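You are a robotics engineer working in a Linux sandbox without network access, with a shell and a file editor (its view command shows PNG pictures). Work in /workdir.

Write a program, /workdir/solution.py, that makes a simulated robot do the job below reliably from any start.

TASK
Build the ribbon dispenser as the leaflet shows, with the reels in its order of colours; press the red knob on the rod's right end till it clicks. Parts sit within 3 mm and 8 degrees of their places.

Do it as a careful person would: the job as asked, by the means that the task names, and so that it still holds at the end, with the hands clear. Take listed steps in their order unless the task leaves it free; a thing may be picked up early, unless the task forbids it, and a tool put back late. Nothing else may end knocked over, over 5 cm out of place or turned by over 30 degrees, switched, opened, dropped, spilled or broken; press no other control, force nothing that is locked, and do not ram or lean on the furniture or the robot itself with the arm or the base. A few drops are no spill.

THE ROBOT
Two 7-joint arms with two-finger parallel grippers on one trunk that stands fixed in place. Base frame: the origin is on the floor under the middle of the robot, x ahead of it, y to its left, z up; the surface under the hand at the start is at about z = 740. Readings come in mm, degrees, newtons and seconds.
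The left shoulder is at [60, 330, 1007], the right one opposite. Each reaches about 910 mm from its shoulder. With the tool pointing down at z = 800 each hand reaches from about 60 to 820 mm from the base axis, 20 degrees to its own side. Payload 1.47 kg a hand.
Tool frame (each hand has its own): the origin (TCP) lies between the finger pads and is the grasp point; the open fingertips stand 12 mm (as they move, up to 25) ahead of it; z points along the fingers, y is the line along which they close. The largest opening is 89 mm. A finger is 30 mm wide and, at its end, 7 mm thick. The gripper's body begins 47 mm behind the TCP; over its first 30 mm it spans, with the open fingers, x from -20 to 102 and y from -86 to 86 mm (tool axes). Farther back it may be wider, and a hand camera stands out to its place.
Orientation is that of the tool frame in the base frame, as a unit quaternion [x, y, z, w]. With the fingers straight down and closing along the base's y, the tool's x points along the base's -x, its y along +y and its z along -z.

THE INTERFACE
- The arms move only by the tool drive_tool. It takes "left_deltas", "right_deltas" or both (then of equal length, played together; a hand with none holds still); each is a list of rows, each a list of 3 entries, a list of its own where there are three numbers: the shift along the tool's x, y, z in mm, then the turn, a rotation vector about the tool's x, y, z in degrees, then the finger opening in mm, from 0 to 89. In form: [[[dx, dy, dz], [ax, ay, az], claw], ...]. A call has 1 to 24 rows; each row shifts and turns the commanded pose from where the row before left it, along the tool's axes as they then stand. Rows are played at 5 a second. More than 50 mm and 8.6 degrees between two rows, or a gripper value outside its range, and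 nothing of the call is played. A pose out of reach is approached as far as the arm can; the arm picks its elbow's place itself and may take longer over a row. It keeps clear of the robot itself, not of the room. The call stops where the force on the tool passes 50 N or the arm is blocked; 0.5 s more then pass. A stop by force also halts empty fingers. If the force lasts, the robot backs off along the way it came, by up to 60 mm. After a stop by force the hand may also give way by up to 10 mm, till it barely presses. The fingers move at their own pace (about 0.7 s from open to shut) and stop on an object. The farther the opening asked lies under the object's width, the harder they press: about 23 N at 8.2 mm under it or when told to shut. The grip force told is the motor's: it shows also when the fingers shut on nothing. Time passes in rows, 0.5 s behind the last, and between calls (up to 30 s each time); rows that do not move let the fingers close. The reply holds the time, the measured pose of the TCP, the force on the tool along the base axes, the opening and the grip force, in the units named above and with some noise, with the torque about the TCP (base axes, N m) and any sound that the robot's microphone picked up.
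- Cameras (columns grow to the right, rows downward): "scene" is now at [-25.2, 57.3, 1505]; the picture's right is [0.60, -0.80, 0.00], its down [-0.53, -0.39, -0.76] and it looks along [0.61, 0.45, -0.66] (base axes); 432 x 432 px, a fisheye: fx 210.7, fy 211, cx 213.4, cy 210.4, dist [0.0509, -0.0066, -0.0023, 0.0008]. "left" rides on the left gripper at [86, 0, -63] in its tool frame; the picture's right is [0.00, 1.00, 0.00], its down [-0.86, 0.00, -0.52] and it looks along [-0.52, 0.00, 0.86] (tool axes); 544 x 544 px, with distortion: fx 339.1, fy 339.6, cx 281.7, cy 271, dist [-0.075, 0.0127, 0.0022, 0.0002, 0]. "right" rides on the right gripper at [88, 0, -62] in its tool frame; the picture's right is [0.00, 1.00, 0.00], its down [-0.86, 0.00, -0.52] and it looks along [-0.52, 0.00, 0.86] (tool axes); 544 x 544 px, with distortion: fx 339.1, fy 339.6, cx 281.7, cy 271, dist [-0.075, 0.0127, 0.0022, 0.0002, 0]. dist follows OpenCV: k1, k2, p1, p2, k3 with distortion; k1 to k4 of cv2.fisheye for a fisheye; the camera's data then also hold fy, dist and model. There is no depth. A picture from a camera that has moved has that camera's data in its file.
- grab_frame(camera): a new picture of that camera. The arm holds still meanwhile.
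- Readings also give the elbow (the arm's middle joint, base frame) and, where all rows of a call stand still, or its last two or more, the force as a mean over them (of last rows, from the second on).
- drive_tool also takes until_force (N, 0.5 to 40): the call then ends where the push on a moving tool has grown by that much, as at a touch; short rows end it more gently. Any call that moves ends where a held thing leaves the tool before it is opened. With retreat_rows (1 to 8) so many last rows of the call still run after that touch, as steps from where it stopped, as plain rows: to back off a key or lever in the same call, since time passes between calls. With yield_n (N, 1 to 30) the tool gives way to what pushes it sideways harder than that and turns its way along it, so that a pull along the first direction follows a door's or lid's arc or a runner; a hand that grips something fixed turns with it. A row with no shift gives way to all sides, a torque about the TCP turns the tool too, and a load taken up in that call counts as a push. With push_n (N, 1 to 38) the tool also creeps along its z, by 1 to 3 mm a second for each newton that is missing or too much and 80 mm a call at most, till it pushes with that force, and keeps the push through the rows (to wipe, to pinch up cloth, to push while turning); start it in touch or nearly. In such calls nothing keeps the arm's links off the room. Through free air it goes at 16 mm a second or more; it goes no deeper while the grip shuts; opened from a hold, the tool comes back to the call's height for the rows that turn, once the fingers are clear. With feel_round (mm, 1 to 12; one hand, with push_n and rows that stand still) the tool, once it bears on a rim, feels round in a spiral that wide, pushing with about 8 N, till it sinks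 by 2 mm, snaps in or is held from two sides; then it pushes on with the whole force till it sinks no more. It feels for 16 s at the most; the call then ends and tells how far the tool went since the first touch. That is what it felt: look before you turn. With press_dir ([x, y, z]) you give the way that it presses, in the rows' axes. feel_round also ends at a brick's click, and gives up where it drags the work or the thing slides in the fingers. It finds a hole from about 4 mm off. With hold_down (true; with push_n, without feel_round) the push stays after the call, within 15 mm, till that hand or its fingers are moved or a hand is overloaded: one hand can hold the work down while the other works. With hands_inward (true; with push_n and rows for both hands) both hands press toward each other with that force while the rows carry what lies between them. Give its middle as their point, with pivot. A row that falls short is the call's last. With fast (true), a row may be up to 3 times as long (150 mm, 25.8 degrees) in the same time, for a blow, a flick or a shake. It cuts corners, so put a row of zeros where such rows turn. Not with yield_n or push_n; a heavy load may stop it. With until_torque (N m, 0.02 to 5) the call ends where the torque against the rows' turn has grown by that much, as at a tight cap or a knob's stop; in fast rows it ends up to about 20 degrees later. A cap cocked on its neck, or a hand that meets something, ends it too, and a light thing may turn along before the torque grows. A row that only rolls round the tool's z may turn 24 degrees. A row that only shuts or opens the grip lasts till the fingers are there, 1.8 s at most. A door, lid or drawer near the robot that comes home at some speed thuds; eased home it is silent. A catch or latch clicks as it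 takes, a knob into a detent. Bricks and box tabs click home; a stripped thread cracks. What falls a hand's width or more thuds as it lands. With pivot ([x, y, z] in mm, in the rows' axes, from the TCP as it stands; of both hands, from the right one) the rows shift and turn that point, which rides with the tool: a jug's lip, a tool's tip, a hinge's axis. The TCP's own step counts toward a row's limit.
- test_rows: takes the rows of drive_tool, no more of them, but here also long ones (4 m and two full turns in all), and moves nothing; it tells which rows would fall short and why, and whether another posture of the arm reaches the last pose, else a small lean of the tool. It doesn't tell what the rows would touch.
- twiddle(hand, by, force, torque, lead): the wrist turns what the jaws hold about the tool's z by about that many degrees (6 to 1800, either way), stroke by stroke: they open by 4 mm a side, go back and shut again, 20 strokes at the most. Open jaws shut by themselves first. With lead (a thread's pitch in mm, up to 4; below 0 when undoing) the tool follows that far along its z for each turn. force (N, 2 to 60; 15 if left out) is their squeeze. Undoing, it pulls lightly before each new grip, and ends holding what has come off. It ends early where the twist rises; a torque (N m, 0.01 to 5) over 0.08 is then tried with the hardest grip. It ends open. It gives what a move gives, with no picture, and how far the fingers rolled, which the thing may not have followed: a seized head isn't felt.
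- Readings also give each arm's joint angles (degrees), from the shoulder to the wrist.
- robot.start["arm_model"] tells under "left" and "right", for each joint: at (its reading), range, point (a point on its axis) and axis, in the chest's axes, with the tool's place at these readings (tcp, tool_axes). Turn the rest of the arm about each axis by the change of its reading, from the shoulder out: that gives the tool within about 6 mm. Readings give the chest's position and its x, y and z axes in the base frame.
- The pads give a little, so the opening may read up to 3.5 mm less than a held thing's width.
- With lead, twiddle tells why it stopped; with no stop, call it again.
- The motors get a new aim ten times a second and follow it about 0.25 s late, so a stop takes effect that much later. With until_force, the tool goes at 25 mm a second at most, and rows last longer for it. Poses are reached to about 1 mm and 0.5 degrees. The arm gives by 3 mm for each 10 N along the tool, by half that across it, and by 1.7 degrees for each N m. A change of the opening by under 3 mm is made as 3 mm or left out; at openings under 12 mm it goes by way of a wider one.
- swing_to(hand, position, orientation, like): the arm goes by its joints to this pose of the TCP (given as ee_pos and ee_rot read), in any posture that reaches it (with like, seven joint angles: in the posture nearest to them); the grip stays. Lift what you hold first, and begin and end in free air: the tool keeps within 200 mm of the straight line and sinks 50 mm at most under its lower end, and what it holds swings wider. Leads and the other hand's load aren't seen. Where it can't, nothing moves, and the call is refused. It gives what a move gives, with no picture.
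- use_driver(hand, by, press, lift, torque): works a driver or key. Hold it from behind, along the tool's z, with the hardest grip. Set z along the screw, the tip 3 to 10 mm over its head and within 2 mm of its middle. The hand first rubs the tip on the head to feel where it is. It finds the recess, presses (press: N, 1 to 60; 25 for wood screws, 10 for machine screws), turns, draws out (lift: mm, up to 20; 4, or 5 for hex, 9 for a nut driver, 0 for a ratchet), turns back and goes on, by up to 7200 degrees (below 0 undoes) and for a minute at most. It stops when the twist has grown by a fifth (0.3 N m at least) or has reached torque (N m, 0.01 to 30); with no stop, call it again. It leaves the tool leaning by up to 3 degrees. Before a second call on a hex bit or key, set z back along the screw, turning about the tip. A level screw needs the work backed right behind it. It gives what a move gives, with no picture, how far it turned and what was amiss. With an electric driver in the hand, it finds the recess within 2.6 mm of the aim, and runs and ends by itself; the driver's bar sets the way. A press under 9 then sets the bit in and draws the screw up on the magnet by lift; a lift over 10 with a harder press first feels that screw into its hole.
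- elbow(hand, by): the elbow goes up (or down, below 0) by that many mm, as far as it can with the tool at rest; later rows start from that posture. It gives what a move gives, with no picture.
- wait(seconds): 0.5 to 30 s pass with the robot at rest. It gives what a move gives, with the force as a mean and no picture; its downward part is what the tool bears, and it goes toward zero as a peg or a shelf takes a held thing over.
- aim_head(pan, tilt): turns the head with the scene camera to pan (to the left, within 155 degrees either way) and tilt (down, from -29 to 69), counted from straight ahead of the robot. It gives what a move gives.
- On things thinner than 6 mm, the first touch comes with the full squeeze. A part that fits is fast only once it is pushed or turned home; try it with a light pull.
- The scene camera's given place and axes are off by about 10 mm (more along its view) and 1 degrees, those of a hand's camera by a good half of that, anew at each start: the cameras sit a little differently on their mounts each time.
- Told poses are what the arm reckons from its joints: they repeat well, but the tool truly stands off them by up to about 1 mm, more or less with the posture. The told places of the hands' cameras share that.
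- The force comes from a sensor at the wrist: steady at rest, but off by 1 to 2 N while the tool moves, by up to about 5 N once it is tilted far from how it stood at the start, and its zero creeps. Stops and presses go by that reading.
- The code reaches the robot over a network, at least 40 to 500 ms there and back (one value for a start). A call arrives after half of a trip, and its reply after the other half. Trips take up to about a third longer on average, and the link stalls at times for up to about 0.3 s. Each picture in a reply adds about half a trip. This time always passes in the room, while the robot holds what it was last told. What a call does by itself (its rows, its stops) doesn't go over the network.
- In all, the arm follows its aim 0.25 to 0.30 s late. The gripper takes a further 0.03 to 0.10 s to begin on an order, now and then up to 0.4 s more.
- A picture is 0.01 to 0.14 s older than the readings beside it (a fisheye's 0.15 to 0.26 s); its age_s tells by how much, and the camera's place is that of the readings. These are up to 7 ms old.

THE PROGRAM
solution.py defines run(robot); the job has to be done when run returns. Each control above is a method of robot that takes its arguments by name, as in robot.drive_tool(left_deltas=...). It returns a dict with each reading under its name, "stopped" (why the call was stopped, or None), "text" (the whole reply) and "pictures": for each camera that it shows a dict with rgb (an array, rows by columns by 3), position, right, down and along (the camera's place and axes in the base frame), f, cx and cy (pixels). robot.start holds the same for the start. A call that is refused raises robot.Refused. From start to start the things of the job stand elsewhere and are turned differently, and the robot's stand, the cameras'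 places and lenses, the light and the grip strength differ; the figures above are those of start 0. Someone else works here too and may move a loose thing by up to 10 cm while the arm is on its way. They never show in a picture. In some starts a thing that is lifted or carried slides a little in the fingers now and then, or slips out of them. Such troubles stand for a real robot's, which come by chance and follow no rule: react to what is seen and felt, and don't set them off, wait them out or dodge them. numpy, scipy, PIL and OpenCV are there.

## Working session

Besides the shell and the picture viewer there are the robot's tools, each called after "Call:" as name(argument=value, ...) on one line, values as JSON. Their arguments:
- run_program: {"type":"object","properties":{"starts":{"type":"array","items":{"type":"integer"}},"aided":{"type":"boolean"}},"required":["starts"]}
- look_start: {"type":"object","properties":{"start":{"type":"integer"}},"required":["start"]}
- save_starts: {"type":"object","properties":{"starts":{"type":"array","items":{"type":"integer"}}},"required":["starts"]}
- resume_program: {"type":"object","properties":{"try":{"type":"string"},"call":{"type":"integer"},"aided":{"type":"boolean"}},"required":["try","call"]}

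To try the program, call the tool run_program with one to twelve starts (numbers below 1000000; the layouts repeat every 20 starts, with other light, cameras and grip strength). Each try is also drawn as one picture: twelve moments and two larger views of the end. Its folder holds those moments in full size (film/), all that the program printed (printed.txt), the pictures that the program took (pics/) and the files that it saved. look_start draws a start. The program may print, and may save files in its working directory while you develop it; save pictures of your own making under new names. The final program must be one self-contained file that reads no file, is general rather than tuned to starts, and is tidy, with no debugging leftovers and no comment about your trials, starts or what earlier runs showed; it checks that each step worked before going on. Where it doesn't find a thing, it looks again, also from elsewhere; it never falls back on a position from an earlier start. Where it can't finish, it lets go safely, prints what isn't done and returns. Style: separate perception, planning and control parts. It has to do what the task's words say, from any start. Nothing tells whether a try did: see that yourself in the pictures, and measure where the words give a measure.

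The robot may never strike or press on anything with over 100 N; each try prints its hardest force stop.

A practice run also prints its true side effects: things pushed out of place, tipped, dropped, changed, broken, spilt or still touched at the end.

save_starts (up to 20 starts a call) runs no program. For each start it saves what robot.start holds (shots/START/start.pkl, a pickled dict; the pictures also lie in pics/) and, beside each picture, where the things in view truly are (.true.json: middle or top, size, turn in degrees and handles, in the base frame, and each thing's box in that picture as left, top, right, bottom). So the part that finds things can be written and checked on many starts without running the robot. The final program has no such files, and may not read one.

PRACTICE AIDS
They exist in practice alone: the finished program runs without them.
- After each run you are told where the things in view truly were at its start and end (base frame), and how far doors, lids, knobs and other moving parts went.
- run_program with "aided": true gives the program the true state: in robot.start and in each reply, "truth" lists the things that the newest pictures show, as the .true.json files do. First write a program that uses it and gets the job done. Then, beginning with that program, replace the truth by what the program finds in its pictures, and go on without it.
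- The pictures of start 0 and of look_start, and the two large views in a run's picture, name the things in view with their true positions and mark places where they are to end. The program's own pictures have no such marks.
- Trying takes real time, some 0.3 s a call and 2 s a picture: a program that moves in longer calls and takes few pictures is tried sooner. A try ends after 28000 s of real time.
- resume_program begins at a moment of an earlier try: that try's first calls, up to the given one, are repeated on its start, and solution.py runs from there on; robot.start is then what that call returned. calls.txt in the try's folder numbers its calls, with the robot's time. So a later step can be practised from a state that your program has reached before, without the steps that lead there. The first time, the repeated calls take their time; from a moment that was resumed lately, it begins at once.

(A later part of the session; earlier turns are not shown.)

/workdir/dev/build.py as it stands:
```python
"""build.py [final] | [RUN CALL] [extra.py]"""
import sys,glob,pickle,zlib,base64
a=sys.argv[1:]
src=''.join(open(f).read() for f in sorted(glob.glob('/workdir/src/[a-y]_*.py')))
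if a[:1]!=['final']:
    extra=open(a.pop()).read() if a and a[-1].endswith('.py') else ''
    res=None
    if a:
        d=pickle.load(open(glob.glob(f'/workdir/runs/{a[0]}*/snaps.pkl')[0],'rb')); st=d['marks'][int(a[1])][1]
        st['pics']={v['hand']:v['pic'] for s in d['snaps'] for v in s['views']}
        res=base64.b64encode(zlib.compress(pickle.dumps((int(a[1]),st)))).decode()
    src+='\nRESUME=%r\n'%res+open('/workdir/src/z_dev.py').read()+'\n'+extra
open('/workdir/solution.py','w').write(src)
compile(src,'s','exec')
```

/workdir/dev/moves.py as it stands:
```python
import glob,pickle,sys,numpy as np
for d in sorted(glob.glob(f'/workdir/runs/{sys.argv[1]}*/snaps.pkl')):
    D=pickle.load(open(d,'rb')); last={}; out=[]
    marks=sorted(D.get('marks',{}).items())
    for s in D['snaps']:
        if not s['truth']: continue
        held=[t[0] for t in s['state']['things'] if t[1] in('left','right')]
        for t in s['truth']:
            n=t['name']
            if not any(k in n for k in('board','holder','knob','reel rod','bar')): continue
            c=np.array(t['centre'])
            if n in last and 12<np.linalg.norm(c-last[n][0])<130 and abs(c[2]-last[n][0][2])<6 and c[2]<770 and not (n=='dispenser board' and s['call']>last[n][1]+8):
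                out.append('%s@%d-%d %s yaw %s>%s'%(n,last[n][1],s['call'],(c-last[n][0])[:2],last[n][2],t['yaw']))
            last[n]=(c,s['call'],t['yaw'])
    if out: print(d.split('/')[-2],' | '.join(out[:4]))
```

Call:
run_program(starts=[62,65,66,67,68,69,70,71,72,73,74,75], aided=true)

```text
start 62: the program ran to its end; ended at 840 s after 486 calls; force stops 0; side effects: none; picture: runs/026_start62/film.png
truly, at the start (base frame, mm): dispenser board middle [480.0, -6.0, 750.0], turned 52.0 degrees; end cheek middle [293.0, -220.0, 771.0], turned -9.0 degrees; reel divider middle [257.0, -200.0, 771.0], turned -9.0 degrees; reel divider middle [332.0, -211.0, 771.0], turned -9.0 degrees; reel divider middle [370.0, -217.0, 771.0], turned -9.0 degrees; reel divider middle [445.0, -228.0, 771.0], turned -9.0 degrees; end cheek middle [405.0, -237.0, 771.0], turned -9.0 degrees; ribbon reel middle [520.0, 202.0, 778.0], turned -10.0 degrees; ribbon reel middle [360.0, 229.0, 778.0], turned 170.0 degrees; ribbon reel middle [573.0, 193.0, 778.0], turned 170.0 degrees; ribbon reel middle [467.0, 211.0, 778.0], turned 170.0 degrees; ribbon reel middle [414.0, 220.0, 778.0], turned 170.0 degrees; reel rod middle [320.0, 5.0, 764.0], turned -170.0 degrees; guide bar middle [257.0, -9.0, 764.0], turned -170.0 degrees; rod knob middle [289.0, -4.0, 759.0], turned -170.0 degrees; sewing tray middle [432.0, -360.0, 754.0], turned 0.0 degrees
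truly, at the end (base frame, mm): dispenser board middle [480.0, -3.0, 750.0], turned -90.0 degrees; end cheek middle [476.0, -81.0, 771.0], turned -90.0 degrees; reel divider middle [492.0, 43.0, 771.0], turned 90.0 degrees; reel divider middle [492.0, 12.0, 771.0], turned 90.0 degrees; reel divider middle [491.0, -19.0, 771.0], turned 90.0 degrees; reel divider middle [491.0, -50.0, 771.0], turned 90.0 degrees; end cheek middle [476.0, 74.0, 771.0], turned -90.0 degrees; ribbon reel middle [491.0, 58.0, 784.0], turned 180.0 degrees; ribbon reel middle [491.0, 26.0, 784.0], turned 0.0 degrees; ribbon reel middle [491.0, -5.0, 784.0], turned 17.0 degrees; ribbon reel middle [491.0, -36.0, 784.0], turned 175.0 degrees; ribbon reel middle [491.0, -66.0, 784.0], turned 180.0 degrees; reel rod middle [491.0, -1.0, 784.0], turned 180.0 degrees; guide bar middle [449.0, -3.0, 767.0], turned 0.0 degrees; rod knob middle [491.0, -95.0, 783.0], turned 178.0 degrees; bobbin middle [302.0, -470.0, 759.0], turned 90.0 degrees
truly, parts that move: teal mailer lid turns from 90 (shut) to 0 (open) degrees: -0 at the start, -0 to -0 on the way, -0 at the end; teal mailer right inner wall turns from 90 (shut) to 0 (open) degrees: -0 at the start, -0 to -0 on the way, -0 at the end; teal mailer right lid wing turns from 90 (shut) to 0 (open) degrees: 0 at the start, 0 to 0 on the way, 0 at the end
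[486 840] end real 1234 cpu 119

start 65: the program ran to its end; ended at 800 s after 479 calls; force stops 0; side effects: none; picture: runs/026_start65/film.png
truly, at the start (base frame, mm): dispenser board middle [496.0, 69.0, 750.0], turned 84.0 degrees; end cheek middle [400.0, -172.0, 771.0], turned -6.0 degrees; reel divider middle [364.0, -153.0, 771.0], turned -6.0 degrees; reel divider middle [440.0, -161.0, 771.0], turned -6.0 degrees; reel divider middle [478.0, -166.0, 771.0], turned -6.0 degrees; reel divider middle [553.0, -174.0, 771.0], turned -6.0 degrees; end cheek middle [514.0, -185.0, 771.0], turned -6.0 degrees; ribbon reel middle [508.0, 214.0, 778.0], turned -4.0 degrees; ribbon reel middle [347.0, 226.0, 778.0], turned 176.0 degrees; ribbon reel middle [562.0, 210.0, 778.0], turned 176.0 degrees; ribbon reel middle [455.0, 218.0, 778.0], turned 176.0 degrees; ribbon reel middle [401.0, 222.0, 778.0], turned 176.0 degrees; reel rod middle [381.0, 17.0, 764.0], turned -170.0 degrees; guide bar middle [319.0, 2.0, 764.0], turned -170.0 degrees; rod knob middle [350.0, 8.0, 759.0], turned -169.0 degrees; sewing tray middle [482.0, -310.0, 754.0], turned 0.0 degrees
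truly, at the end (base frame, mm): dispenser board middle [496.0, 69.0, 750.0], turned -89.0 degrees; end cheek middle [493.0, -9.0, 771.0], turned -89.0 degrees; reel divider middle [507.0, 115.0, 771.0], turned 91.0 degrees; reel divider middle [507.0, 84.0, 771.0], turned 91.0 degrees; reel divider middle [507.0, 53.0, 771.0], turned 91.0 degrees; reel divider middle [508.0, 22.0, 771.0], turned 90.0 degrees; end cheek middle [491.0, 146.0, 771.0], turned -90.0 degrees; ribbon reel middle [506.0, 131.0, 784.0], turned -179.0 degrees; ribbon reel middle [506.0, 100.0, 784.0], turned 0.0 degrees; ribbon reel middle [507.0, 68.0, 784.0], turned -138.0 degrees; ribbon reel middle [507.0, 38.0, 784.0], turned -179.0 degrees; ribbon reel middle [508.0, 7.0, 784.0], turned -179.0 degrees; reel rod middle [507.0, 72.0, 783.0], turned -179.0 degrees; guide bar middle [465.0, 69.0, 767.0], turned 1.0 degrees; rod knob middle [508.0, -22.0, 783.0], turned -180.0 degrees; bobbin middle [352.0, -420.0, 759.0], turned 90.0 degrees
truly, parts that move: teal mailer right inner wall turns from 90 (shut) to 0 (open) degrees: -0 at the start, -0 to -0 on the way, -0 at the end; teal mailer right back ear turns from 90 (shut) to 0 (open) degrees: 0 at the start, 0 to 0 on the way, 0 at the end
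[479 800] end real 1201 cpu 126

start 66: the program ran to its end; ended at 864 s after 483 calls; force stops 0; side effects: none; picture: runs/026_start66/film.png
truly, at the start (base frame, mm): dispenser board middle [645.0, 24.0, 750.0], turned -74.0 degrees; end cheek middle [475.0, -171.0, 771.0], turned -15.0 degrees; reel divider middle [442.0, -147.0, 771.0], turned -15.0 degrees; reel divider middle [515.0, -166.0, 771.0], turned -15.0 degrees; reel divider middle [552.0, -176.0, 771.0], turned -15.0 degrees; reel divider middle [625.0, -196.0, 771.0], turned -15.0 degrees; end cheek middle [585.0, -201.0, 771.0], turned -15.0 degrees; ribbon reel middle [616.0, 226.0, 778.0], turned 0.0 degrees; ribbon reel middle [454.0, 227.0, 778.0], turned 180.0 degrees; ribbon reel middle [670.0, 226.0, 778.0], turned 180.0 degrees; ribbon reel middle [562.0, 226.0, 778.0], turned 180.0 degrees; ribbon reel middle [508.0, 227.0, 778.0], turned 180.0 degrees; reel rod middle [526.0, 56.0, 764.0], turned -172.0 degrees; guide bar middle [463.0, 44.0, 764.0], turned -172.0 degrees; rod knob middle [495.0, 48.0, 759.0], turned -172.0 degrees; upright holder middle [534.0, -171.0, 747.0], turned -15.0 degrees
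truly, at the end (base frame, mm): dispenser board middle [617.0, 23.0, 750.0], turned -90.0 degrees; end cheek middle [612.0, -55.0, 771.0], turned -91.0 degrees; reel divider middle [628.0, 69.0, 771.0], turned 90.0 degrees; reel divider middle [628.0, 38.0, 771.0], turned 90.0 degrees; reel divider middle [628.0, 7.0, 771.0], turned 90.0 degrees; reel divider middle [628.0, -24.0, 771.0], turned 90.0 degrees; end cheek middle [613.0, 100.0, 771.0], turned -91.0 degrees; ribbon reel middle [628.0, 84.0, 784.0], turned 180.0 degrees; ribbon reel middle [628.0, 53.0, 784.0], turned 0.0 degrees; ribbon reel middle [628.0, 22.0, 784.0], turned 180.0 degrees; ribbon reel middle [628.0, -8.0, 784.0], turned 0.0 degrees; ribbon reel middle [627.0, -39.0, 784.0], turned 0.0 degrees; reel rod middle [628.0, 25.0, 783.0], turned 180.0 degrees; guide bar middle [585.0, 23.0, 767.0], turned 0.0 degrees; rod knob middle [627.0, -69.0, 783.0], turned 179.0 degrees; bobbin middle [452.0, -420.0, 759.0], turned 90.0 degrees
[483 864] end real 1273 cpu 127

start 67: the program ran to its end; ended at 1028 s after 588 calls; force stops 0; side effects: none; picture: runs/026_start67/film.png
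truly, at the start (base frame, mm): dispenser board middle [470.0, -11.0, 750.0], turned 60.0 degrees; end cheek middle [320.0, -192.0, 771.0], turned -6.0 degrees; reel divider middle [284.0, -173.0, 771.0], turned -6.0 degrees; reel divider middle [360.0, -180.0, 771.0], turned -6.0 degrees; reel divider middle [398.0, -184.0, 771.0], turned -6.0 degrees; reel divider middle [473.0, -192.0, 771.0], turned -6.0 degrees; end cheek middle [434.0, -203.0, 771.0], turned -6.0 degrees; ribbon reel middle [431.0, 149.0, 778.0], turned -4.0 degrees; ribbon reel middle [269.0, 161.0, 778.0], turned 176.0 degrees; ribbon reel middle [485.0, 145.0, 778.0], turned 176.0 degrees; ribbon reel middle [377.0, 153.0, 778.0], turned 176.0 degrees; ribbon reel middle [323.0, 157.0, 778.0], turned 176.0 degrees; reel rod middle [332.0, 0.0, 764.0], turned -178.0 degrees; guide bar middle [268.0, -5.0, 764.0], turned -178.0 degrees; rod knob middle [300.0, -4.0, 759.0], turned -178.0 degrees; reel holder middle [377.0, 153.0, 747.0], turned -4.0 degrees
truly, at the end (base frame, mm): dispenser board middle [467.0, 8.0, 750.0], turned -90.0 degrees; end cheek middle [464.0, -70.0, 771.0], turned -90.0 degrees; reel divider middle [478.0, 54.0, 771.0], turned 90.0 degrees; reel divider middle [478.0, 23.0, 771.0], turned 90.0 degrees; reel divider middle [478.0, -8.0, 771.0], turned 90.0 degrees; reel divider middle [479.0, -39.0, 771.0], turned 90.0 degrees; end cheek middle [462.0, 85.0, 771.0], turned -90.0 degrees; ribbon reel middle [477.0, 69.0, 784.0], turned -180.0 degrees; ribbon reel middle [477.0, 39.0, 784.0], turned -180.0 degrees; ribbon reel middle [478.0, 8.0, 784.0], turned -169.0 degrees; ribbon reel middle [478.0, -23.0, 784.0], turned -180.0 degrees; ribbon reel middle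 [478.0, -54.0, 784.0], turned -180.0 degrees; reel rod middle [477.0, 10.0, 784.0], turned -180.0 degrees; guide bar middle [436.0, 9.0, 767.0], turned 0.0 degrees; rod knob middle [478.0, -84.0, 783.0], turned 0.0 degrees; bobbin middle [302.0, -470.0, 759.0], turned 90.0 degrees
truly, parts that move: teal mailer lid turns from 90 (shut) to 0 (open) degrees: -0 at the start, -0 to -0 on the way, -0 at the end; teal mailer right inner wall turns from 90 (shut) to 0 (open) degrees: -0 at the start, -0 to -0 on the way, -0 at the end; teal mailer right back ear turns from 90 (shut) to 0 (open) degrees: 0 at the start, 0 to 0 on the way, 0 at the end; teal mailer right outer wall turns from 90 (shut) to 0 (open) degrees: -0 at the start, -0 to -0 on the way, -0 at the end; teal mailer right lid wing turns from 90 (shut) to 0 (open) degrees: 0 at the start, 0 to 0 on the way, 0 at the end
[588 1028] end real 1509 cpu 165

start 68: the program ran to its end; ended at 952 s after 512 calls; force stops 0; side effects: none; picture: runs/026_start68/film.png
truly, at the start (base frame, mm): dispenser board middle [539.0, -49.0, 750.0], turned -99.0 degrees; end cheek middle [440.0, -252.0, 771.0], turned -11.0 degrees; reel divider middle [406.0, -230.0, 771.0], turned -11.0 degrees; reel divider middle [480.0, -245.0, 771.0], turned -11.0 degrees; reel divider middle [518.0, -252.0, 771.0], turned -11.0 degrees; reel divider middle [592.0, -267.0, 771.0], turned -11.0 degrees; end cheek middle [552.0, -275.0, 771.0], turned -11.0 degrees; ribbon reel middle [529.0, 128.0, 778.0], turned -10.0 degrees; ribbon reel middle [369.0, 156.0, 778.0], turned 170.0 degrees; ribbon reel middle [582.0, 119.0, 778.0], turned 170.0 degrees; ribbon reel middle [476.0, 137.0, 778.0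], turned 170.0 degrees; ribbon reel middle [423.0, 146.0, 778.0], turned 170.0 degrees; reel rod middle [372.0, -47.0, 764.0], turned 178.0 degrees; guide bar middle [308.0, -48.0, 764.0], turned 178.0 degrees; rod knob middle [340.0, -49.0, 759.0], turned 178.0 degrees; upright holder middle [499.0, -249.0, 747.0], turned -11.0 degrees
truly, at the end (base frame, mm): dispenser board middle [539.0, -42.0, 750.0], turned -99.0 degrees; end cheek middle [523.0, -118.0, 771.0], turned -99.0 degrees; reel divider middle [557.0, 2.0, 771.0], turned 81.0 degrees; reel divider middle [552.0, -28.0, 771.0], turned 81.0 degrees; reel divider middle [547.0, -59.0, 771.0], turned 81.0 degrees; reel divider middle [542.0, -90.0, 771.0], turned 81.0 degrees; end cheek middle [547.0, 35.0, 771.0], turned -99.0 degrees; ribbon reel middle [559.0, 16.0, 784.0], turned 171.0 degrees; ribbon reel middle [554.0, -14.0, 784.0], turned -9.0 degrees; ribbon reel middle [550.0, -44.0, 784.0], turned 173.0 degrees; ribbon reel middle [544.0, -75.0, 784.0], turned -9.0 degrees; ribbon reel middle [539.0, -105.0, 784.0], turned 171.0 degrees; reel rod middle [550.0, -40.0, 784.0], turned 171.0 degrees; guide bar middle [508.0, -39.0, 767.0], turned -9.0 degrees; rod knob middle [536.0, -132.0, 784.0], turned 172.0 degrees; teal mailer middle [397.0, 455.0, 741.0], turned -90.0 degrees
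truly, parts that move: teal mailer back wall turns from 90 (shut) to 0 (open) degrees: -0 at the start, -0 to -0 on the way, -0 at the end; teal mailer right wall top turns from 90 (shut) to 0 (open) degrees: -0 at the start, -0 to -0 on the way, -0 at the end; teal mailer right inner wall turns from 90 (shut) to 0 (open) degrees: -0 at the start, -0 to -0 on the way, -0 at the end; teal mailer right lid wing turns from 90 (shut) to 0 (open) degrees: 0 at the start, 0 to 0 on the way, 0 at the end
[512 952] end real 1381 cpu 118

start 69: the program ran to its end; ended at 802 s after 476 calls; force stops 0; side effects: none; picture: runs/026_start69/film.png
truly, at the start (base frame, mm): dispenser board middle [479.0, 35.0, 750.0], turned 161.0 degrees; end cheek middle [414.0, -195.0, 771.0], turned -5.0 degrees; reel divider middle [377.0, -177.0, 771.0], turned -5.0 degrees; reel divider middle [453.0, -184.0, 771.0], turned -5.0 degrees; reel divider middle [491.0, -187.0, 771.0], turned -5.0 degrees; reel divider middle [567.0, -194.0, 771.0], turned -5.0 degrees; end cheek middle [527.0, -205.0, 771.0], turned -5.0 degrees; ribbon reel middle [455.0, 178.0, 778.0], turned -14.0 degrees; ribbon reel middle [297.0, 217.0, 778.0], turned 166.0 degrees; ribbon reel middle [507.0, 164.0, 778.0], turned 166.0 degrees; ribbon reel middle [402.0, 191.0, 778.0], turned 166.0 degrees; ribbon reel middle [350.0, 204.0, 778.0], turned 166.0 degrees; reel rod middle [328.0, -25.0, 764.0], turned -168.0 degrees; guide bar middle [266.0, -41.0, 764.0], turned -168.0 degrees; rod knob middle [297.0, -34.0, 759.0], turned -168.0 degrees; reel holder middle [402.0, 191.0, 747.0], turned -14.0 degrees
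truly, at the end (base frame, mm): dispenser board middle [481.0, 14.0, 750.0], turned -90.0 degrees; end cheek middle [477.0, -64.0, 771.0], turned -90.0 degrees; reel divider middle [492.0, 60.0, 771.0], turned 90.0 degrees; reel divider middle [492.0, 29.0, 771.0], turned 90.0 degrees; reel divider middle [492.0, -2.0, 771.0], turned 90.0 degrees; reel divider middle [492.0, -32.0, 771.0], turned 90.0 degrees; end cheek middle [478.0, 92.0, 771.0], turned -91.0 degrees; ribbon reel middle [492.0, 75.0, 784.0], turned 180.0 degrees; ribbon reel middle [492.0, 45.0, 784.0], turned 0.0 degrees; ribbon reel middle [492.0, 13.0, 784.0], turned 180.0 degrees; ribbon reel middle [492.0, -17.0, 784.0], turned 0.0 degrees; ribbon reel middle [492.0, -50.0, 784.0], turned 180.0 degrees; reel rod middle [493.0, 17.0, 783.0], turned -180.0 degrees; guide bar middle [450.0, 15.0, 767.0], turned 0.0 degrees; rod knob middle [493.0, -77.0, 783.0], turned 180.0 degrees; bobbin middle [302.0, -470.0, 759.0], turned 90.0 degrees
truly, parts that move: teal mailer right inner wall turns from 90 (shut) to 0 (open) degrees: -0 at the start, -0 to -0 on the way, -0 at the end; teal mailer right back ear turns from 90 (shut) to 0 (open) degrees: 0 at the start, 0 to 0 on the way, 0 at the end; teal mailer right lid wing turns from 90 (shut) to 0 (open) degrees: 0 at the start, 0 to 0 on the way, 0 at the end
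[476 802] end real 1178 cpu 119

start 70: the program ran to its end; ended at 1062 s after 483 calls; force stops 0; side effects: none; picture: runs/026_start70/film.png
truly, at the start (base frame, mm): dispenser board middle [652.0, 121.0, 750.0], turned -95.0 degrees; end cheek middle [577.0, -79.0, 771.0], turned -14.0 degrees; reel divider middle [544.0, -55.0, 771.0], turned -14.0 degrees; reel divider middle [618.0, -74.0, 771.0], turned -14.0 degrees; reel divider middle [655.0, -83.0, 771.0], turned -14.0 degrees; reel divider middle [728.0, -101.0, 771.0], turned -14.0 degrees; end cheek middle [688.0, -107.0, 771.0], turned -14.0 degrees; ribbon reel middle [607.0, 354.0, 778.0], turned 3.0 degrees; ribbon reel middle [445.0, 345.0, 778.0], turned -177.0 degrees; ribbon reel middle [661.0, 357.0, 778.0], turned -177.0 degrees; ribbon reel middle [553.0, 351.0, 778.0], turned -177.0 degrees; ribbon reel middle [499.0, 348.0, 778.0], turned -177.0 degrees; reel rod middle [481.0, 157.0, 764.0], turned -180.0 degrees; guide bar middle [417.0, 154.0, 764.0], turned -180.0 degrees; rod knob middle [449.0, 154.0, 759.0], turned -180.0 degrees; rod holder middle [449.0, 154.0, 752.0], turned -90.0 degrees
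truly, at the end (base frame, mm): dispenser board middle [591.0, 101.0, 750.0], turned -66.0 degrees; end cheek middle [619.0, 28.0, 771.0], turned -66.0 degrees; reel divider middle [582.0, 148.0, 771.0], turned 114.0 degrees; reel divider middle [595.0, 120.0, 771.0], turned 114.0 degrees; reel divider middle [608.0, 91.0, 771.0], turned -66.0 degrees; reel divider middle [620.0, 63.0, 771.0], turned -66.0 degrees; end cheek middle [555.0, 170.0, 771.0], turned -66.0 degrees; ribbon reel middle [576.0, 161.0, 784.0], turned -156.0 degrees; ribbon reel middle [588.0, 133.0, 784.0], turned -156.0 degrees; ribbon reel middle [602.0, 103.0, 784.0], turned -155.0 degrees; ribbon reel middle [613.0, 77.0, 784.0], turned 24.0 degrees; ribbon reel middle [626.0, 48.0, 784.0], turned -156.0 degrees; reel rod middle [599.0, 107.0, 784.0], turned -156.0 degrees; guide bar middle [563.0, 87.0, 767.0], turned 24.0 degrees; rod knob middle [637.0, 22.0, 784.0], turned 24.0 degrees; thimble middle [442.0, -440.0, 751.0], turned 90.0 degrees
truly, parts that move: teal mailer right front ear turns from 90 (shut) to 0 (open) degrees: -0 at the start, -0 to -0 on the way, -0 at the end
[483 1062] end real 1403 cpu 115

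start 71: the program ran to its end; ended at 945 s after 475 calls; force stops 0; side effects: none; picture: runs/026_start71/film.png
truly, at the start (base frame, mm): dispenser board middle [588.0, -108.0, 750.0], turned 28.0 degrees; end cheek middle [482.0, -301.0, 771.0], turned 7.0 degrees; reel divider middle [442.0, -291.0, 771.0], turned 7.0 degrees; reel divider middle [518.0, -282.0, 771.0], turned 7.0 degrees; reel divider middle [555.0, -277.0, 771.0], turned 7.0 degrees; reel divider middle [631.0, -267.0, 771.0], turned 7.0 degrees; end cheek middle [595.0, -287.0, 771.0], turned 7.0 degrees; ribbon reel middle [595.0, 146.0, 778.0], turned -7.0 degrees; ribbon reel middle [435.0, 166.0, 778.0], turned 173.0 degrees; ribbon reel middle [649.0, 139.0, 778.0], turned 173.0 degrees; ribbon reel middle [542.0, 152.0, 778.0], turned 173.0 degrees; ribbon reel middle [488.0, 159.0, 778.0], turned 173.0 degrees; reel rod middle [443.0, -49.0, 764.0], turned -175.0 degrees; guide bar middle [380.0, -57.0, 764.0], turned -175.0 degrees; rod knob middle [411.0, -54.0, 759.0], turned -175.0 degrees; upright holder middle [536.0, -279.0, 747.0], turned 7.0 degrees
truly, at the end (base frame, mm): dispenser board middle [544.0, -69.0, 750.0], turned -90.0 degrees; end cheek middle [541.0, -146.0, 771.0], turned -90.0 degrees; reel divider middle [555.0, -22.0, 771.0], turned -90.0 degrees; reel divider middle [555.0, -53.0, 771.0], turned -90.0 degrees; reel divider middle [556.0, -84.0, 771.0], turned -90.0 degrees; reel divider middle [556.0, -115.0, 771.0], turned -90.0 degrees; end cheek middle [540.0, 9.0, 771.0], turned -90.0 degrees; ribbon reel middle [555.0, -7.0, 784.0], turned -180.0 degrees; ribbon reel middle [555.0, -38.0, 784.0], turned 0.0 degrees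; ribbon reel middle [555.0, -69.0, 784.0], turned 0.0 degrees; ribbon reel middle [555.0, -100.0, 784.0], turned 0.0 degrees; ribbon reel middle [556.0, -131.0, 784.0], turned 179.0 degrees; reel rod middle [555.0, -66.0, 783.0], turned -180.0 degrees; guide bar middle [513.0, -70.0, 767.0], turned 0.0 degrees; rod knob middle [556.0, -160.0, 783.0], turned 180.0 degrees; teal mailer front wall middle [373.0, 455.0, 741.0], turned to 0.0 degrees (shut 90.0, open 0.0)
truly, parts that move: teal mailer right wall top turns from 90 (shut) to 0 (open) degrees: -0 at the start, -0 to -0 on the way, -0 at the end; teal mailer right inner wall turns from 90 (shut) to 0 (open) degrees: -0 at the start, -0 to -0 on the way, -0 at the end; teal mailer front wall turns from 90 (shut) to 0 (open) degrees: 0 at the start, 0 to 0 on the way, 0 at the end
[475 945] end real 1317 cpu 128

start 72: the program ran to its end; ended at 921 s after 477 calls; force stops 0; side effects: none; picture: runs/026_start72/film.png
truly, at the start (base frame, mm): dispenser board middle [543.0, 75.0, 750.0], turned -79.0 degrees; end cheek middle [452.0, -155.0, 771.0], turned 22.0 degrees; reel divider middle [411.0, -155.0, 771.0], turned 22.0 degrees; reel divider middle [482.0, -127.0, 771.0], turned 22.0 degrees; reel divider middle [517.0, -113.0, 771.0], turned 22.0 degrees; reel divider middle [588.0, -85.0, 771.0], turned 22.0 degrees; end cheek middle [558.0, -113.0, 771.0], turned 22.0 degrees; ribbon reel middle [529.0, 276.0, 778.0], turned -5.0 degrees; ribbon reel middle [368.0, 291.0, 778.0], turned 175.0 degrees; ribbon reel middle [583.0, 272.0, 778.0], turned 175.0 degrees; ribbon reel middle [476.0, 281.0, 778.0], turned 175.0 degrees; ribbon reel middle [422.0, 286.0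, 778.0], turned 175.0 degrees; reel rod middle [420.0, 105.0, 764.0], turned 175.0 degrees; guide bar middle [356.0, 108.0, 764.0], turned 175.0 degrees; rod knob middle [388.0, 105.0, 759.0], turned 175.0 degrees; upright holder middle [499.0, -120.0, 747.0], turned 22.0 degrees
truly, at the end (base frame, mm): dispenser board middle [542.0, 75.0, 750.0], turned -79.0 degrees; end cheek middle [553.0, -2.0, 771.0], turned -79.0 degrees; reel divider middle [545.0, 122.0, 771.0], turned -79.0 degrees; reel divider middle [550.0, 92.0, 771.0], turned -79.0 degrees; reel divider middle [556.0, 62.0, 771.0], turned -79.0 degrees; reel divider middle [562.0, 31.0, 771.0], turned -79.0 degrees; end cheek middle [524.0, 150.0, 771.0], turned -79.0 degrees; ribbon reel middle [542.0, 136.0, 784.0], turned -169.0 degrees; ribbon reel middle [547.0, 106.0, 784.0], turned -169.0 degrees; ribbon reel middle [553.0, 76.0, 784.0], turned 54.0 degrees; ribbon reel middle [559.0, 45.0, 784.0], turned -169.0 degrees; ribbon reel middle [565.0, 16.0, 784.0], turned -169.0 degrees; reel rod middle [552.0, 79.0, 783.0], turned -169.0 degrees; guide bar middle [512.0, 71.0, 767.0], turned 11.0 degrees; rod knob middle [570.0, -13.0, 783.0], turned 11.0 degrees; bobbin middle [402.0, -370.0, 759.0], turned 90.0 degrees
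[477 921] end real 1299 cpu 124

start 73: the program ran to its end; ended at 964 s after 533 calls; force stops 0; side effects: none; picture: runs/026_start73/film.png
truly, at the start (base frame, mm): dispenser board middle [503.0, 47.0, 750.0], turned -88.0 degrees; end cheek middle [380.0, -161.0, 771.0], turned -7.0 degrees; reel divider middle [344.0, -141.0, 771.0], turned -7.0 degrees; reel divider middle [420.0, -150.0, 771.0], turned -7.0 degrees; reel divider middle [457.0, -155.0, 771.0], turned -7.0 degrees; reel divider middle [533.0, -164.0, 771.0], turned -7.0 degrees; end cheek middle [493.0, -175.0, 771.0], turned -7.0 degrees; ribbon reel middle [448.0, 234.0, 778.0], turned 7.0 degrees; ribbon reel middle [287.0, 215.0, 778.0], turned -173.0 degrees; ribbon reel middle [502.0, 240.0, 778.0], turned -173.0 degrees; ribbon reel middle [395.0, 228.0, 778.0], turned -173.0 degrees; ribbon reel middle [341.0, 221.0, 778.0], turned -173.0 degrees; reel rod middle [325.0, 13.0, 764.0], turned -165.0 degrees; guide bar middle [264.0, -7.0, 764.0], turned -165.0 degrees; rod knob middle [295.0, 2.0, 759.0], turned -165.0 degrees; reel holder middle [395.0, 228.0, 747.0], turned 7.0 degrees
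truly, at the end (base frame, mm): dispenser board middle [504.0, 47.0, 750.0], turned -88.0 degrees; end cheek middle [502.0, -31.0, 771.0], turned -88.0 degrees; reel divider middle [514.0, 94.0, 771.0], turned 92.0 degrees; reel divider middle [515.0, 63.0, 771.0], turned 92.0 degrees; reel divider middle [516.0, 32.0, 771.0], turned 91.0 degrees; reel divider middle [516.0, 1.0, 771.0], turned 91.0 degrees; end cheek middle [497.0, 125.0, 771.0], turned -89.0 degrees; ribbon reel middle [513.0, 110.0, 784.0], turned -178.0 degrees; ribbon reel middle [514.0, 78.0, 784.0], turned -178.0 degrees; ribbon reel middle [515.0, 46.0, 784.0], turned 140.0 degrees; ribbon reel middle [516.0, 16.0, 784.0], turned -179.0 degrees; ribbon reel middle [517.0, -15.0, 784.0], turned -178.0 degrees; reel rod middle [515.0, 50.0, 783.0], turned -178.0 degrees; guide bar middle [473.0, 46.0, 767.0], turned 2.0 degrees; rod knob middle [518.0, -43.0, 783.0], turned -178.0 degrees; bobbin middle [302.0, -420.0, 759.0], turned 90.0 degrees
truly, parts that move: teal mailer right inner wall turns from 90 (shut) to 0 (open) degrees: -0 at the start, -0 to -0 on the way, -0 at the end; teal mailer right wall top turns from 90 (shut) to 0 (open) degrees: -0 at the start, -0 to -0 on the way, -0 at the end; teal mailer right lid wing turns from 90 (shut) to 0 (open) degrees: 0 at the start, 0 to 0 on the way, 0 at the end; teal mailer right back ear turns from 90 (shut) to 0 (open) degrees: 0 at the start, 0 to 0 on the way, 0 at the end
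[533 964] end real 1339 cpu 139

start 74: the program ran to its end; ended at 1044 s after 507 calls; force stops 0; side effects: none; picture: runs/026_start74/film.png
truly, at the start (base frame, mm): dispenser board middle [496.0, -43.0, 750.0], turned 178.0 degrees; end cheek middle [313.0, -229.0, 771.0], turned -2.0 degrees; reel divider middle [275.0, -213.0, 771.0], turned -2.0 degrees; reel divider middle [351.0, -215.0, 771.0], turned -2.0 degrees; reel divider middle [389.0, -216.0, 771.0], turned -2.0 degrees; reel divider middle [465.0, -219.0, 771.0], turned -2.0 degrees; end cheek middle [427.0, -233.0, 771.0], turned -2.0 degrees; ribbon reel middle [465.0, 170.0, 778.0], turned 2.0 degrees; ribbon reel middle [303.0, 163.0, 778.0], turned -178.0 degrees; ribbon reel middle [519.0, 172.0, 778.0], turned -178.0 degrees; ribbon reel middle [411.0, 168.0, 778.0], turned -178.0 degrees; ribbon reel middle [357.0, 165.0, 778.0], turned -178.0 degrees; reel rod middle [333.0, -4.0, 764.0], turned -159.0 degrees; guide bar middle [274.0, -30.0, 764.0], turned -159.0 degrees; rod knob middle [304.0, -19.0, 759.0], turned -159.0 degrees; reel holder middle [411.0, 168.0, 747.0], turned 2.0 degrees
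truly, at the end (base frame, mm): dispenser board middle [495.0, -46.0, 750.0], turned -90.0 degrees; end cheek middle [491.0, -124.0, 771.0], turned -90.0 degrees; reel divider middle [507.0, -1.0, 771.0], turned -90.0 degrees; reel divider middle [507.0, -31.0, 771.0], turned -90.0 degrees; reel divider middle [507.0, -62.0, 771.0], turned -90.0 degrees; reel divider middle [506.0, -93.0, 771.0], turned -90.0 degrees; end cheek middle [492.0, 31.0, 771.0], turned -90.0 degrees; ribbon reel middle [506.0, 14.0, 784.0], turned 180.0 degrees; ribbon reel middle [506.0, -17.0, 784.0], turned 0.0 degrees; ribbon reel middle [506.0, -48.0, 784.0], turned 0.0 degrees; ribbon reel middle [506.0, -79.0, 784.0], turned 180.0 degrees; ribbon reel middle [506.0, -110.0, 784.0], turned 180.0 degrees; reel rod middle [506.0, -44.0, 784.0], turned 180.0 degrees; guide bar middle [464.0, -46.0, 767.0], turned 0.0 degrees; rod knob middle [506.0, -138.0, 783.0], turned 7.0 degrees; bobbin middle [302.0, -470.0, 759.0], turned 90.0 degrees
truly, parts that move: teal mailer lid turns from 90 (shut) to 0 (open) degrees: -0 at the start, -0 to -0 on the way, -0 at the end; teal mailer right inner wall turns from 90 (shut) to 0 (open) degrees: -0 at the start, -0 to -0 on the way, -0 at the end; teal mailer right back ear turns from 90 (shut) to 0 (open) degrees: 0 at the start, 0 to 0 on the way, 0 at the end; teal mailer right outer wall turns from 90 (shut) to 0 (open) degrees: -0 at the start, -0 to -0 on the way, -0 at the end; teal mailer right lid wing turns from 90 (shut) to 0 (open) degrees: 0 at the start, 0 to 0 on the way, 0 at the end
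[507 1044] end real 1457 cpu 142

start 75: the program ran to its end; ended at 835 s after 497 calls; force stops 0; side effects: none; picture: runs/026_start75/film.png
truly, at the start (base frame, mm): dispenser board middle [623.0, 115.0, 750.0], turned -79.0 degrees; end cheek middle [523.0, -106.0, 771.0], turned 8.0 degrees; reel divider middle [484.0, -96.0, 771.0], turned 8.0 degrees; reel divider middle [559.0, -86.0, 771.0], turned 8.0 degrees; reel divider middle [597.0, -80.0, 771.0], turned 8.0 degrees; reel divider middle [672.0, -70.0, 771.0], turned 8.0 degrees; end cheek middle [636.0, -90.0, 771.0], turned 8.0 degrees; ribbon reel middle [639.0, 296.0, 778.0], turned 3.0 degrees; ribbon reel middle [478.0, 286.0, 778.0], turned -177.0 degrees; ribbon reel middle [693.0, 299.0, 778.0], turned -177.0 degrees; ribbon reel middle [585.0, 292.0, 778.0], turned -177.0 degrees; ribbon reel middle [531.0, 289.0, 778.0], turned -177.0 degrees; reel rod middle [515.0, 94.0, 764.0], turned 170.0 degrees; guide bar middle [452.0, 102.0, 764.0], turned 170.0 degrees; rod knob middle [483.0, 96.0, 759.0], turned 171.0 degrees; rod holder middle [482.0, 97.0, 752.0], turned -100.0 degrees
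truly, at the end (base frame, mm): dispenser board middle [624.0, 76.0, 750.0], turned -74.0 degrees; end cheek middle [642.0, 0.0, 771.0], turned -73.0 degrees; reel divider middle [622.0, 124.0, 771.0], turned -74.0 degrees; reel divider middle [630.0, 94.0, 771.0], turned -74.0 degrees; reel divider middle [639.0, 64.0, 771.0], turned -74.0 degrees; reel divider middle [648.0, 34.0, 771.0], turned -74.0 degrees; end cheek middle [599.0, 149.0, 771.0], turned -74.0 degrees; ribbon reel middle [618.0, 137.0, 784.0], turned -164.0 degrees; ribbon reel middle [626.0, 108.0, 784.0], turned -164.0 degrees; ribbon reel middle [635.0, 78.0, 784.0], turned 153.0 degrees; ribbon reel middle [643.0, 49.0, 784.0], turned 16.0 degrees; ribbon reel middle [652.0, 19.0, 784.0], turned 16.0 degrees; reel rod middle [634.0, 82.0, 783.0], turned -164.0 degrees; guide bar middle [595.0, 66.0, 767.0], turned 16.0 degrees; rod knob middle [660.0, -8.0, 783.0], turned -166.0 degrees; bobbin middle [452.0, -370.0, 759.0], turned 90.0 degrees
truly, parts that move: teal mailer right inner wall turns from 90 (shut) to 0 (open) degrees: -0 at the start, -0 to -0 on the way, -0 at the end
[497 835] end real 1302 cpu 133
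```

```bash
cd /workdir && for r in runs/026_*; do echo "## $r"; grep -E "DROP|SLIP|seek|rescue|swung|SWING|== (hand_on|search|drag|set_down|recover)|short|STOP [^ds]|sees.*False|gauge.*False|follow.*False" $r/log.txt | cut -c1-190 | head -14; done; python3 dev/moves.py 026
```

```text
## runs/026_start62
## runs/026_start65
## runs/026_start66
[235 387] cannot right [411.  85. 977.] right hand would fall short: row 17 (row 17: the arm would meet the other arm; short by 4.0 mm and 2.0 degrees; no clear posture reaches the last pose
## runs/026_start67
[45 71] SLIPPED left [476. -10. 875.] stopped in row 24 (left hand): the held thing left the tool; the commanded pose is now the measured one
[45 71] == recover board real 122 cpu 26
[45 71] == set_down real 122 cpu 26
[46 73] == search board real 124 cpu 26
[418 713] sees [418] knob False [-0.76  0.23  0.03 -0.   -0.19  1.62] agree 0.14
[422 718] sees [422] knob False [-0.52  1.71 -0.05 -0.   -0.01  1.43] agree 0.16
[422 718] == recover knob real 1128 cpu 123
[438 750] seek [427, 430, 435, 438] knob red True [299.4  39.  758.6] x [ 0.01 -0.   -1.  ] z [ 1.   -0.02  0.01] agree 0.61 truth [299.  39. 757.]
[438 750] grasp left knob rescue cost 10.7 tilt 0 w 22 36 hold [-28.   0.   0.   0. -89.   0.]
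[438 750] grasp left knob rescue cost 10.7 tilt 0 w 22 36 hold [-28.   0.   0.   0. -89.   0.]
[454 779] == hand_on knob real 1188 cpu 130
[454 779] == recover knob real 1188 cpu 130
[454 779] == set_down real 1188 cpu 130
[460 796]   l 6  p [ 311.9 -279.9  786. ] e [ 21.7  -0.7 -27.    0.    0.    0. ] F [-1.  -1.  -0.1] w 33.5 STOP the pose is out of reach
## runs/026_start68
## runs/026_start69
## runs/026_start70
[161 325] route right short 0.3099458610365535
## runs/026_start71
## runs/026_start72
## runs/026_start73
[149 244] SLIPPED right [ 475. -101.  873.] stopped in row 7 (right hand): the held thing left the tool; the commanded pose is now the measured one
[149 244] == recover divider real 438 cpu 33
[149 244] == set_down real 438 cpu 33
[168 279] seek [156, 160, 165, 168] divider None True [421.7 -80.3 742.5] x [-0.01  0.01  1.  ] z [-0.21  0.98 -0.01] agree 0.71 truth [423. -80. 743.]
[168 279] grasp left divider rescue cost 11.7 tilt 0 w 44 58 hold [ 23.   0.  19. 128.   0. 127.]
[168 279] grasp left divider rescue cost 11.7 tilt 0 w 44 58 hold [ 23.   0.  19. 128.   0. 127.]
[174 303] sees [174] divider False [ 0.09  0.45 -0.02  0.14  0.44  1.11] agree 0.02
[175 305] grasp left divider rescue cost 21.5 tilt 1 w 44 58 hold [23.  0. 19.  0. 90.  0.]
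[179 317] sees [179] divider False [ 0.09  0.45 -0.02  0.14  0.44  1.11] agree 0.00
[179 317] == recover divider real 521 cpu 54
[194 341] seek [184, 187, 191, 194] divider None True [388.3   7.9 742.8] x [0. 0. 1.] z [-0.14  0.99 -0.  ] agree 0.76 truth [389.   8. 743.]
[194 341] grasp left divider rescue cost 8.2 tilt 0 w 44 58 hold [ 23.  -0.   7. 127.   0. 127.]
[194 341] grasp left divider rescue cost 8.2 tilt 0 w 44 58 hold [ 23.  -0.   7. 127.   0. 127.]
[207 373] == hand_on divider real 582 cpu 64
## runs/026_start74
[45 84] route left short 0.6167368748297415
[48 104] SLIPPED left [505. -41. 798.] stopped in row 14 (left hand): the held thing left the tool; the commanded pose is now the measured one
[48 104] == recover board real 182 cpu 36
[48 104] == set_down real 182 cpu 36
[49 106] == search board real 185 cpu 36
## runs/026_start75
[88 128] route right short 0.9527369275687505
026_start67 rod knob@416-418 [-1. 43.] yaw -178.0>43.0
```

```bash
cd /workdir && cat dev/lg.sh; dev/lg.sh 026_start67 438 520 | cut -c1-200
```

```text
#!/bin/bash
# lg.sh run from to
awk -v a=$2 -v b=$3 '{n=substr($1,2)+0; if(n>=a&&n<=b)print}' /workdir/runs/$1*/log.txt | sed 's/STOP stopped in row/STOP row/; s/(.* hand): the force on.*much//; s/{.until_force.: /f/; s/ slack.*//; s/  */ /g; s/\[ /[/g' | cut -c1-170
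[438 750] follow [427, 438] rod holder True [300. -4.7 740.4] yaw -88.5 moved [0.32 -0.34 0.09] agree 0.71
[438 750] bore 435 [0. -0. -1.]
[438 750] seek [427, 430, 435, 438] knob red True [299.4 39. 758.6] x [0.01 -0. -1. ] z [1. -0.02 0.01] agree 0.61 truth [299. 39. 757.]
[438 750] == fetch knob real 1162 cpu 130
[438 750] grasp left knob rescue cost 10.7 tilt 0 w 22 36 hold [-28. 0. 0. 0. -89. 0.]
[438 750] grasp left knob rescue cost 10.7 tilt 0 w 22 36 hold [-28. 0. 0. 0. -89. 0.]
[439 758] r 12 p [370.8 -419.9 979.8] e [0.8 0.1 -0.6 -0.3 0.1 0.1] F [0. 0.6 -0.1] w 88.8 
[441 762] l 13 p [298.4 38.7 855.9] e [-0.9 -0.3 -0.7 0.1 -0. 0.1] F [0.38 -1.02 -0.56] w 88.8 
[442 762] sees [442] knob True [0.8 -0.16 -0.71 -0.03 -0.45 0.11] agree 0.74
[442 762] bore 442 [0. 0. -1.]
[443 765] l 7 f4.0} p [298.5 38.5 798.1] e [0.2 -0.3 0.4 -0. -0. 0.1] F [0.3 -0.6 -0.6] w 36.0 
[444 765] sees [444] knob True [0.64 0.17 -1.09 0.04 0.36 -0.08] agree 0.69
[445 767] l 2 f4.0} p [298.9 40.1 788.7] e [0.5 0.8 -0.2 0. -0. 0.1] F [0.5 -0.6 -0.3] w 36.0 
[446 767] sees [446] knob True [0.96 0.04 -0.77 0.08 0.52 -0.16] agree 0.75
[447 768] l 2 f10} p [299.4 39. 785.7] e [0.6 -0.2 0.1 -0. -0.2 0.1] F [0.3 -0.7 -0.2] w 36.0 
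[448 769] l 2 f10} p [298.2 38.6 786.2] e [-0.6 -0.6 0.6 -0. -0.2 0.1] F [0.4 -0.4 -0.5] w 36.0 
[449 770] l 2 f10} p [299.1 39.3 784.9] e [0.3 0.1 -0.7 0.2 0.2 -0.6] F [0.1 -0.5 -0.3] w 36.0 
[450 771] l 2 f4.0} p [299.3 39.1 785.9] e [0.5 -0.1 0.3 0.2 0.2 0. ] F [0.1 -0.4 -0.5] w 36.0 
[451 772] l 3 p [299.3 39.4 785.9] e [0.1 0.3 0.1 -0.3 -0.1 0. ] F [0.06 -0.34 -0.16] w 22.0 
[452 775] l 10 p [298.7 39.9 793.2] e [-0.6 0.6 -0.7 -0.1 -0. 0. ] F [0.01 -0.81 -0.48] w 22.0 
[453 778] l 10 p [298.9 39. 807.3] e [0. -0.7 -0.1 -0. -0. 0. ] F [0.41 -0.42 -0.57] w 22.0 
[454 779] l 3 p [299.1 39.1 823. ] e [0.2 -0.1 -0.3 -0. -0. 0. ] F [0.2 0. -0.2] w 22.0 
[454 779] == hand_on knob real 1188 cpu 130
[454 779] == recover knob real 1188 cpu 130
[454 779] == set_down real 1188 cpu 130
[455 780] r 2 p [370.9 -419.3 979.6] e [0.9 0.7 -0.8 0.2 -0.1 -0.2] F [0.1 0.3 0.1] w 88.8 
[457 791] l 20 p [322.5 -279.6 807.1] e [0.3 0. 0.7 0.1 0.3 0.2] F [-0.75 -1.38 0.13] w 22.0 
[458 794] l 16 f3} p [321.6 -280.1 774.2] e [-0.8 -0.5 23.8 0. 0.1 0. ] F [-1.1 -1.4 0.4] w 22.0 STOP row 11 (left hand): the force on the tool changed by as muc
[459 795] l 3 p [321.7 -280. 774.2] e [-0.1 -0. 0. 0. 0. 0. ] F [-0.95 -1.29 0.18] w 33.5 
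[460 796] l 6 p [311.9 -279.9 786. ] e [21.7 -0.7 -27. 0. 0. 0. ] F [-1. -1. -0.1] w 33.5 STOP the pose is out of reach
[461 798] r 6 p [370.2 -609.7 980.7] e [0.2 0.2 0.3 0.1 -0.1 -0.2] F [0.2 0.4 0.1] w 88.8 
[463 802] l 16 p [332.4 -295.5 925.9] e [0.1 -0.2 -0.1 0.2 -0.3 -0.1] F [0.02 -0.23 -0.13] w 88.8 
[466 805] l 13 p [290.7 -271.9 919.7] e [-1. -0.2 -0.6 0.1 0.1 0. ] F [0.25 -0.3 -0.73] w 88.8 
[469 811] l 19 p [369.4 421.6 979.7] e [-0.6 1.6 -0.7 0.3 0.1 -0. ] F [0.3 -0.4 -0.6] w 88.8 
[471 814] r 12 p [364.2 -237.8 919.6] e [0.6 0.6 -0.7 -0. -0.1 -0.1] F [0.1 0.98 0.02] w 88.8 
[474 818] r 12 p [305.7 -246.2 920.5] e [0.6 -0. 0.2 -0. 0.1 0.1] F [0. 0.38 -0.22] w 88.8 
[475 818] bore 468 [0.6 -0. -0.8]
[475 818] seek [464, 468, 472, 475] knob red True [340.1 -280.8 752.3] x [0.64 -0.05 -0.77] z [0.76 -0.06 0.64] agree 0.65 truth [340. -281. 752.]
[475 818] == fetch knob real 1242 cpu 141
[475 818] grasp left knob rescue cost 10.1 tilt 0 w 22 36 hold [-22. 0. 16. 0. -50. 0.]
[475 818] grasp left knob rescue cost 10.1 tilt 0 w 22 36 hold [-22. 0. 16. 0. -50. 0.]
[476 825] r 11 p [369.3 -610.9 980.5] e [-0.7 -0.3 0.1 -0.2 0. 0.1] F [0.1 0.6 -0.1] w 88.8 
[477 830] l 20 p [338. -281.1 849. ] e [-0.2 -0.5 -0.6 0.1 -0. 0. ] F [0.29 -0.56 -0.54] w 88.8 
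[478 830] sees [478] knob True [-1.16 0.14 -0.53 0.02 0.03 1.04] agree 0.79
[478 830] bore 478 [0.6 -0. -0.8]
[479 833] l 7 f4.0} p [337.3 -280.3 797. ] e [0.2 0.8 -0.5 -0.3 0. -0. ] F [0.1 -0.2 -0.2] w 36.0 
[480 833] sees [480] knob True [-0.5 0.07 -0.43 -0.05 -0.7 0.36] agree 0.65
[481 834] l 3 f4.0} p [337.5 -280.9 782.8] e [0.3 -0.3 0.1 0.2 0.2 0.2] F [-0.1 -0.6 -0.2] w 36.0 
[482 834] sees [482] knob True [-0.36 0.26 -0.6 -0. -0.62 0.82] agree 0.71
[483 836] l 2 f10} p [337.7 -280.5 778.8] e [0.5 0.1 -0.7 -0.1 -0. -0. ] F [-0.1 -0.9 -0.2] w 36.0 
[484 836] l 2 f4.0} p [336.5 -280.9 780.4] e [-0.7 -0.3 0.9 -0.1 -0.2 -0. ] F [-0.3 -0.6 -0.3] w 36.0 
[485 838] l 3 p [336.5 -280.9 780.4] e [-0.2 -0.1 0.3 -0. -0. -0. ] F [-0.23 -0.5 -0.22] w 22.0 
[486 841] l 10 p [336.5 -280.8 787.4] e [-0.1 0.1 -0.9 -0. -0. -0. ] F [0.03 -0.67 -0.68] w 22.0 
[487 843] l 10 p [336.7 -281.3 801.3] e [0.2 -0.5 -0.4 -0. -0. -0. ] F [0.13 -0.59 -0.42] w 22.0 
[488 844] l 3 p [336.4 -281.3 817.8] e [-0.2 -0.1 0.4 -0. -0. -0. ] F [0.1 -0.7 -0.7] w 22.0 
[488 844] == hand_on knob real 1269 cpu 141
[488 844] == recover knob real 1269 cpu 141
[488 844] == set_down real 1269 cpu 141
[489 846] r 2 p [369.6 -611.6 980.4] e [-0.4 -0.3 -0. -0.2 0. 0. ] F [-0.1 0.3 -0.1] w 88.8 
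[491 854] l 8 p [321. -278.1 804.3] e [0.2 0.9 -0.1 -0. -0.1 -0.2] F [-1. -1.33 0.12] w 22.0 
[492 857] l 15 f3} p [320.4 -278.2 770.4] e [-0.5 0.2 20. -0.1 0.1 0.1] F [-1.4 -1.5 0.7] w 22.0 STOP row 11 (left hand): the force on the tool changed by as muc
[493 858] l 3 p [320.5 -278.2 770.5] e [-0.1 0. 0.1 -0.1 0. -0.1] F [-1.33 -1.42 0.47] w 33.5 
[494 859] l 6 p [310.9 -277.9 781.2] e [23. -1.2 -27.2 0. 0. 0.1] F [-0.8 -1.2 0.2] w 33.5 STOP the pose is out of reach
[495 860] r 2 p [370.2 -607.5 980.3] e [0.2 0.4 -0.1 -0.1 -0.1 -0.2] F [0.1 0.4 -0.2] w 88.8 
[497 864] l 17 p [332.8 -293.6 927.1] e [0.1 0.5 1.1 0.2 -0.1 -0.1] F [0.1 -0.47 -0.1 ] w 88.8 
[500 868] l 13 p [292.1 -270.3 920.5] e [0.1 0.2 0.2 0.3 0.2 0.1] F [0.13 -0.42 -0.38] w 88.8 
[502 872] l 19 p [370. 420.8 979.5] e [0. 0.8 -0.9 0.2 -0. -0.2] F [0.1 -0.6 0. ] w 88.8 
[504 876] r 12 p [364.3 -237.3 920.5] e [0.6 -0.2 0.2 0. 0.1 -0.1] F [0.17 1.16 -0.31] w 88.8 
[507 879] r 12 p [305.3 -244.6 920.6] e [0. 0.5 0.3 -0.1 0.2 0.4] F [-0.08 0.42 -0.3 ] w 88.8 
[509 880] bore 501 [1. -0.1 -0. ]
[509 880] seek [498, 501, 505, 509] knob red True [339.6 -278.6 750.9] x [1. -0.06 -0.01] z [0.01 -0. 1. ] agree 0.57 truth [340. -279. 751.]
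[509 880] == fetch knob real 1319 cpu 152
[509 880] grasp right knob direct cost 9.9 tilt 1 w 22 29 hold [8. -0. 19. 0. 0. 180.]
[509 880] grasp right knob direct cost 9.9 tilt 1 w 22 29 hold [8. -0. 19. 0. 0. 180.]
[511 890] r 20 p [348.6 -279.1 839.9] e [-0.2 0. 0.1 -0. -0.3 0.1] F [-0.02 0.25 -0.24] w 88.8 
[512 890] sees [512] knob True [0.27 0.02 -0.54 -0. 0.14 0.28] agree 0.72
[512 890] bore 512 [1. -0.1 -0. ]
[513 893] r 6 f4.0} p [348.4 -279.5 791.8] e [-0.1 -0.5 -0.2 -0.2 0.4 -0.1] F [0. 0.4 -0.2] w 28.5 
[514 893] sees [514] knob True [1. -0.31 0.15 -0.06 -0.73 0.15] agree 0.70
[515 894] r 3 f4.0} p [348.3 -279.5 773.5] e [-0.3 -0.1 0.5 0.1 -0.1 0.2] F [-0.1 0.2 -0.1] w 28.5 
[516 894] sees [516] knob True [1.05 -0.36 0.34 -0.03 -0.59 0.31] agree 0.75
[517 896] r 2 f4.0} p [348.7 -279.5 770.4] e [-0. -0.1 0.2 0. 0. -0.1] F [0.2 0.3 -0.2] w 28.5 
[518 897] r 3 p [348.7 -279.5 770.5] e [-0. -0. 0.2 0. 0. -0. ] F [0.09 0.25 -0.06] w 22.0 
[519 900] r 10 p [348.6 -279.6 778.3] e [-0.1 -0.1 -0.2 0. 0. -0. ] F [0.1 0.38 -0.51] w 22.0 
[520 902] r 10 p [349.1 -279.3 792. ] e [0.5 0.3 -0.3 0. 0. -0. ] F [-0.23 0.44 -0.36] w 22.0 
```

```bash
cd /workdir && python3 dev/build.py final && cp solution.py /tmp/final.py && python3 - <<'E'
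import ast,re,collections
src=open('/tmp/final.py').read()
t=ast.parse(src)
print(len(src.splitlines()),'lines; longest',max(map(len,src.splitlines())))
loads=collections.Counter(); stores=set()
for n in ast.walk(t):
    if isinstance(n,ast.Name):
        (loads.update([n.id]) if isinstance(n.ctx,ast.Load) else stores.add(n.id))
    elif isinstance(n,ast.Attribute):
        (loads.update([n.attr]) if isinstance(n.ctx,ast.Load) else stores.add(n.attr))
    elif isinstance(n,(ast.FunctionDef,ast.ClassDef)): stores.add(n.name)
    elif isinstance(n,ast.alias): stores.add((n.asname or n.name))
print('never read:',sorted(s for s in stores if not loads[s]))
for f in ast.walk(t):
    if isinstance(f,ast.FunctionDef):
        l={n.id for n in ast.walk(f) if isinstance(n,ast.Name) and isinstance(n.ctx,ast.Load)}
        s={n.id for n in ast.walk(f) if isinstance(n,ast.Name) and isinstance(n.ctx,ast.Store)}|{a.arg for a in f.args.args}
        u=s-l-{'self','_'}
        if u: print(f.name,u)
print([ (i+1,l) for i,l in enumerate(src.splitlines()) if l.rstrip()!=l])
print(re.findall(r'\n{4,}(.*)',src))
E
python3 dev/build.py
```

```text
2521 lines; longest 120
never read: ['_']
[]
['# ---------------------------------------------------------------------------']
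```

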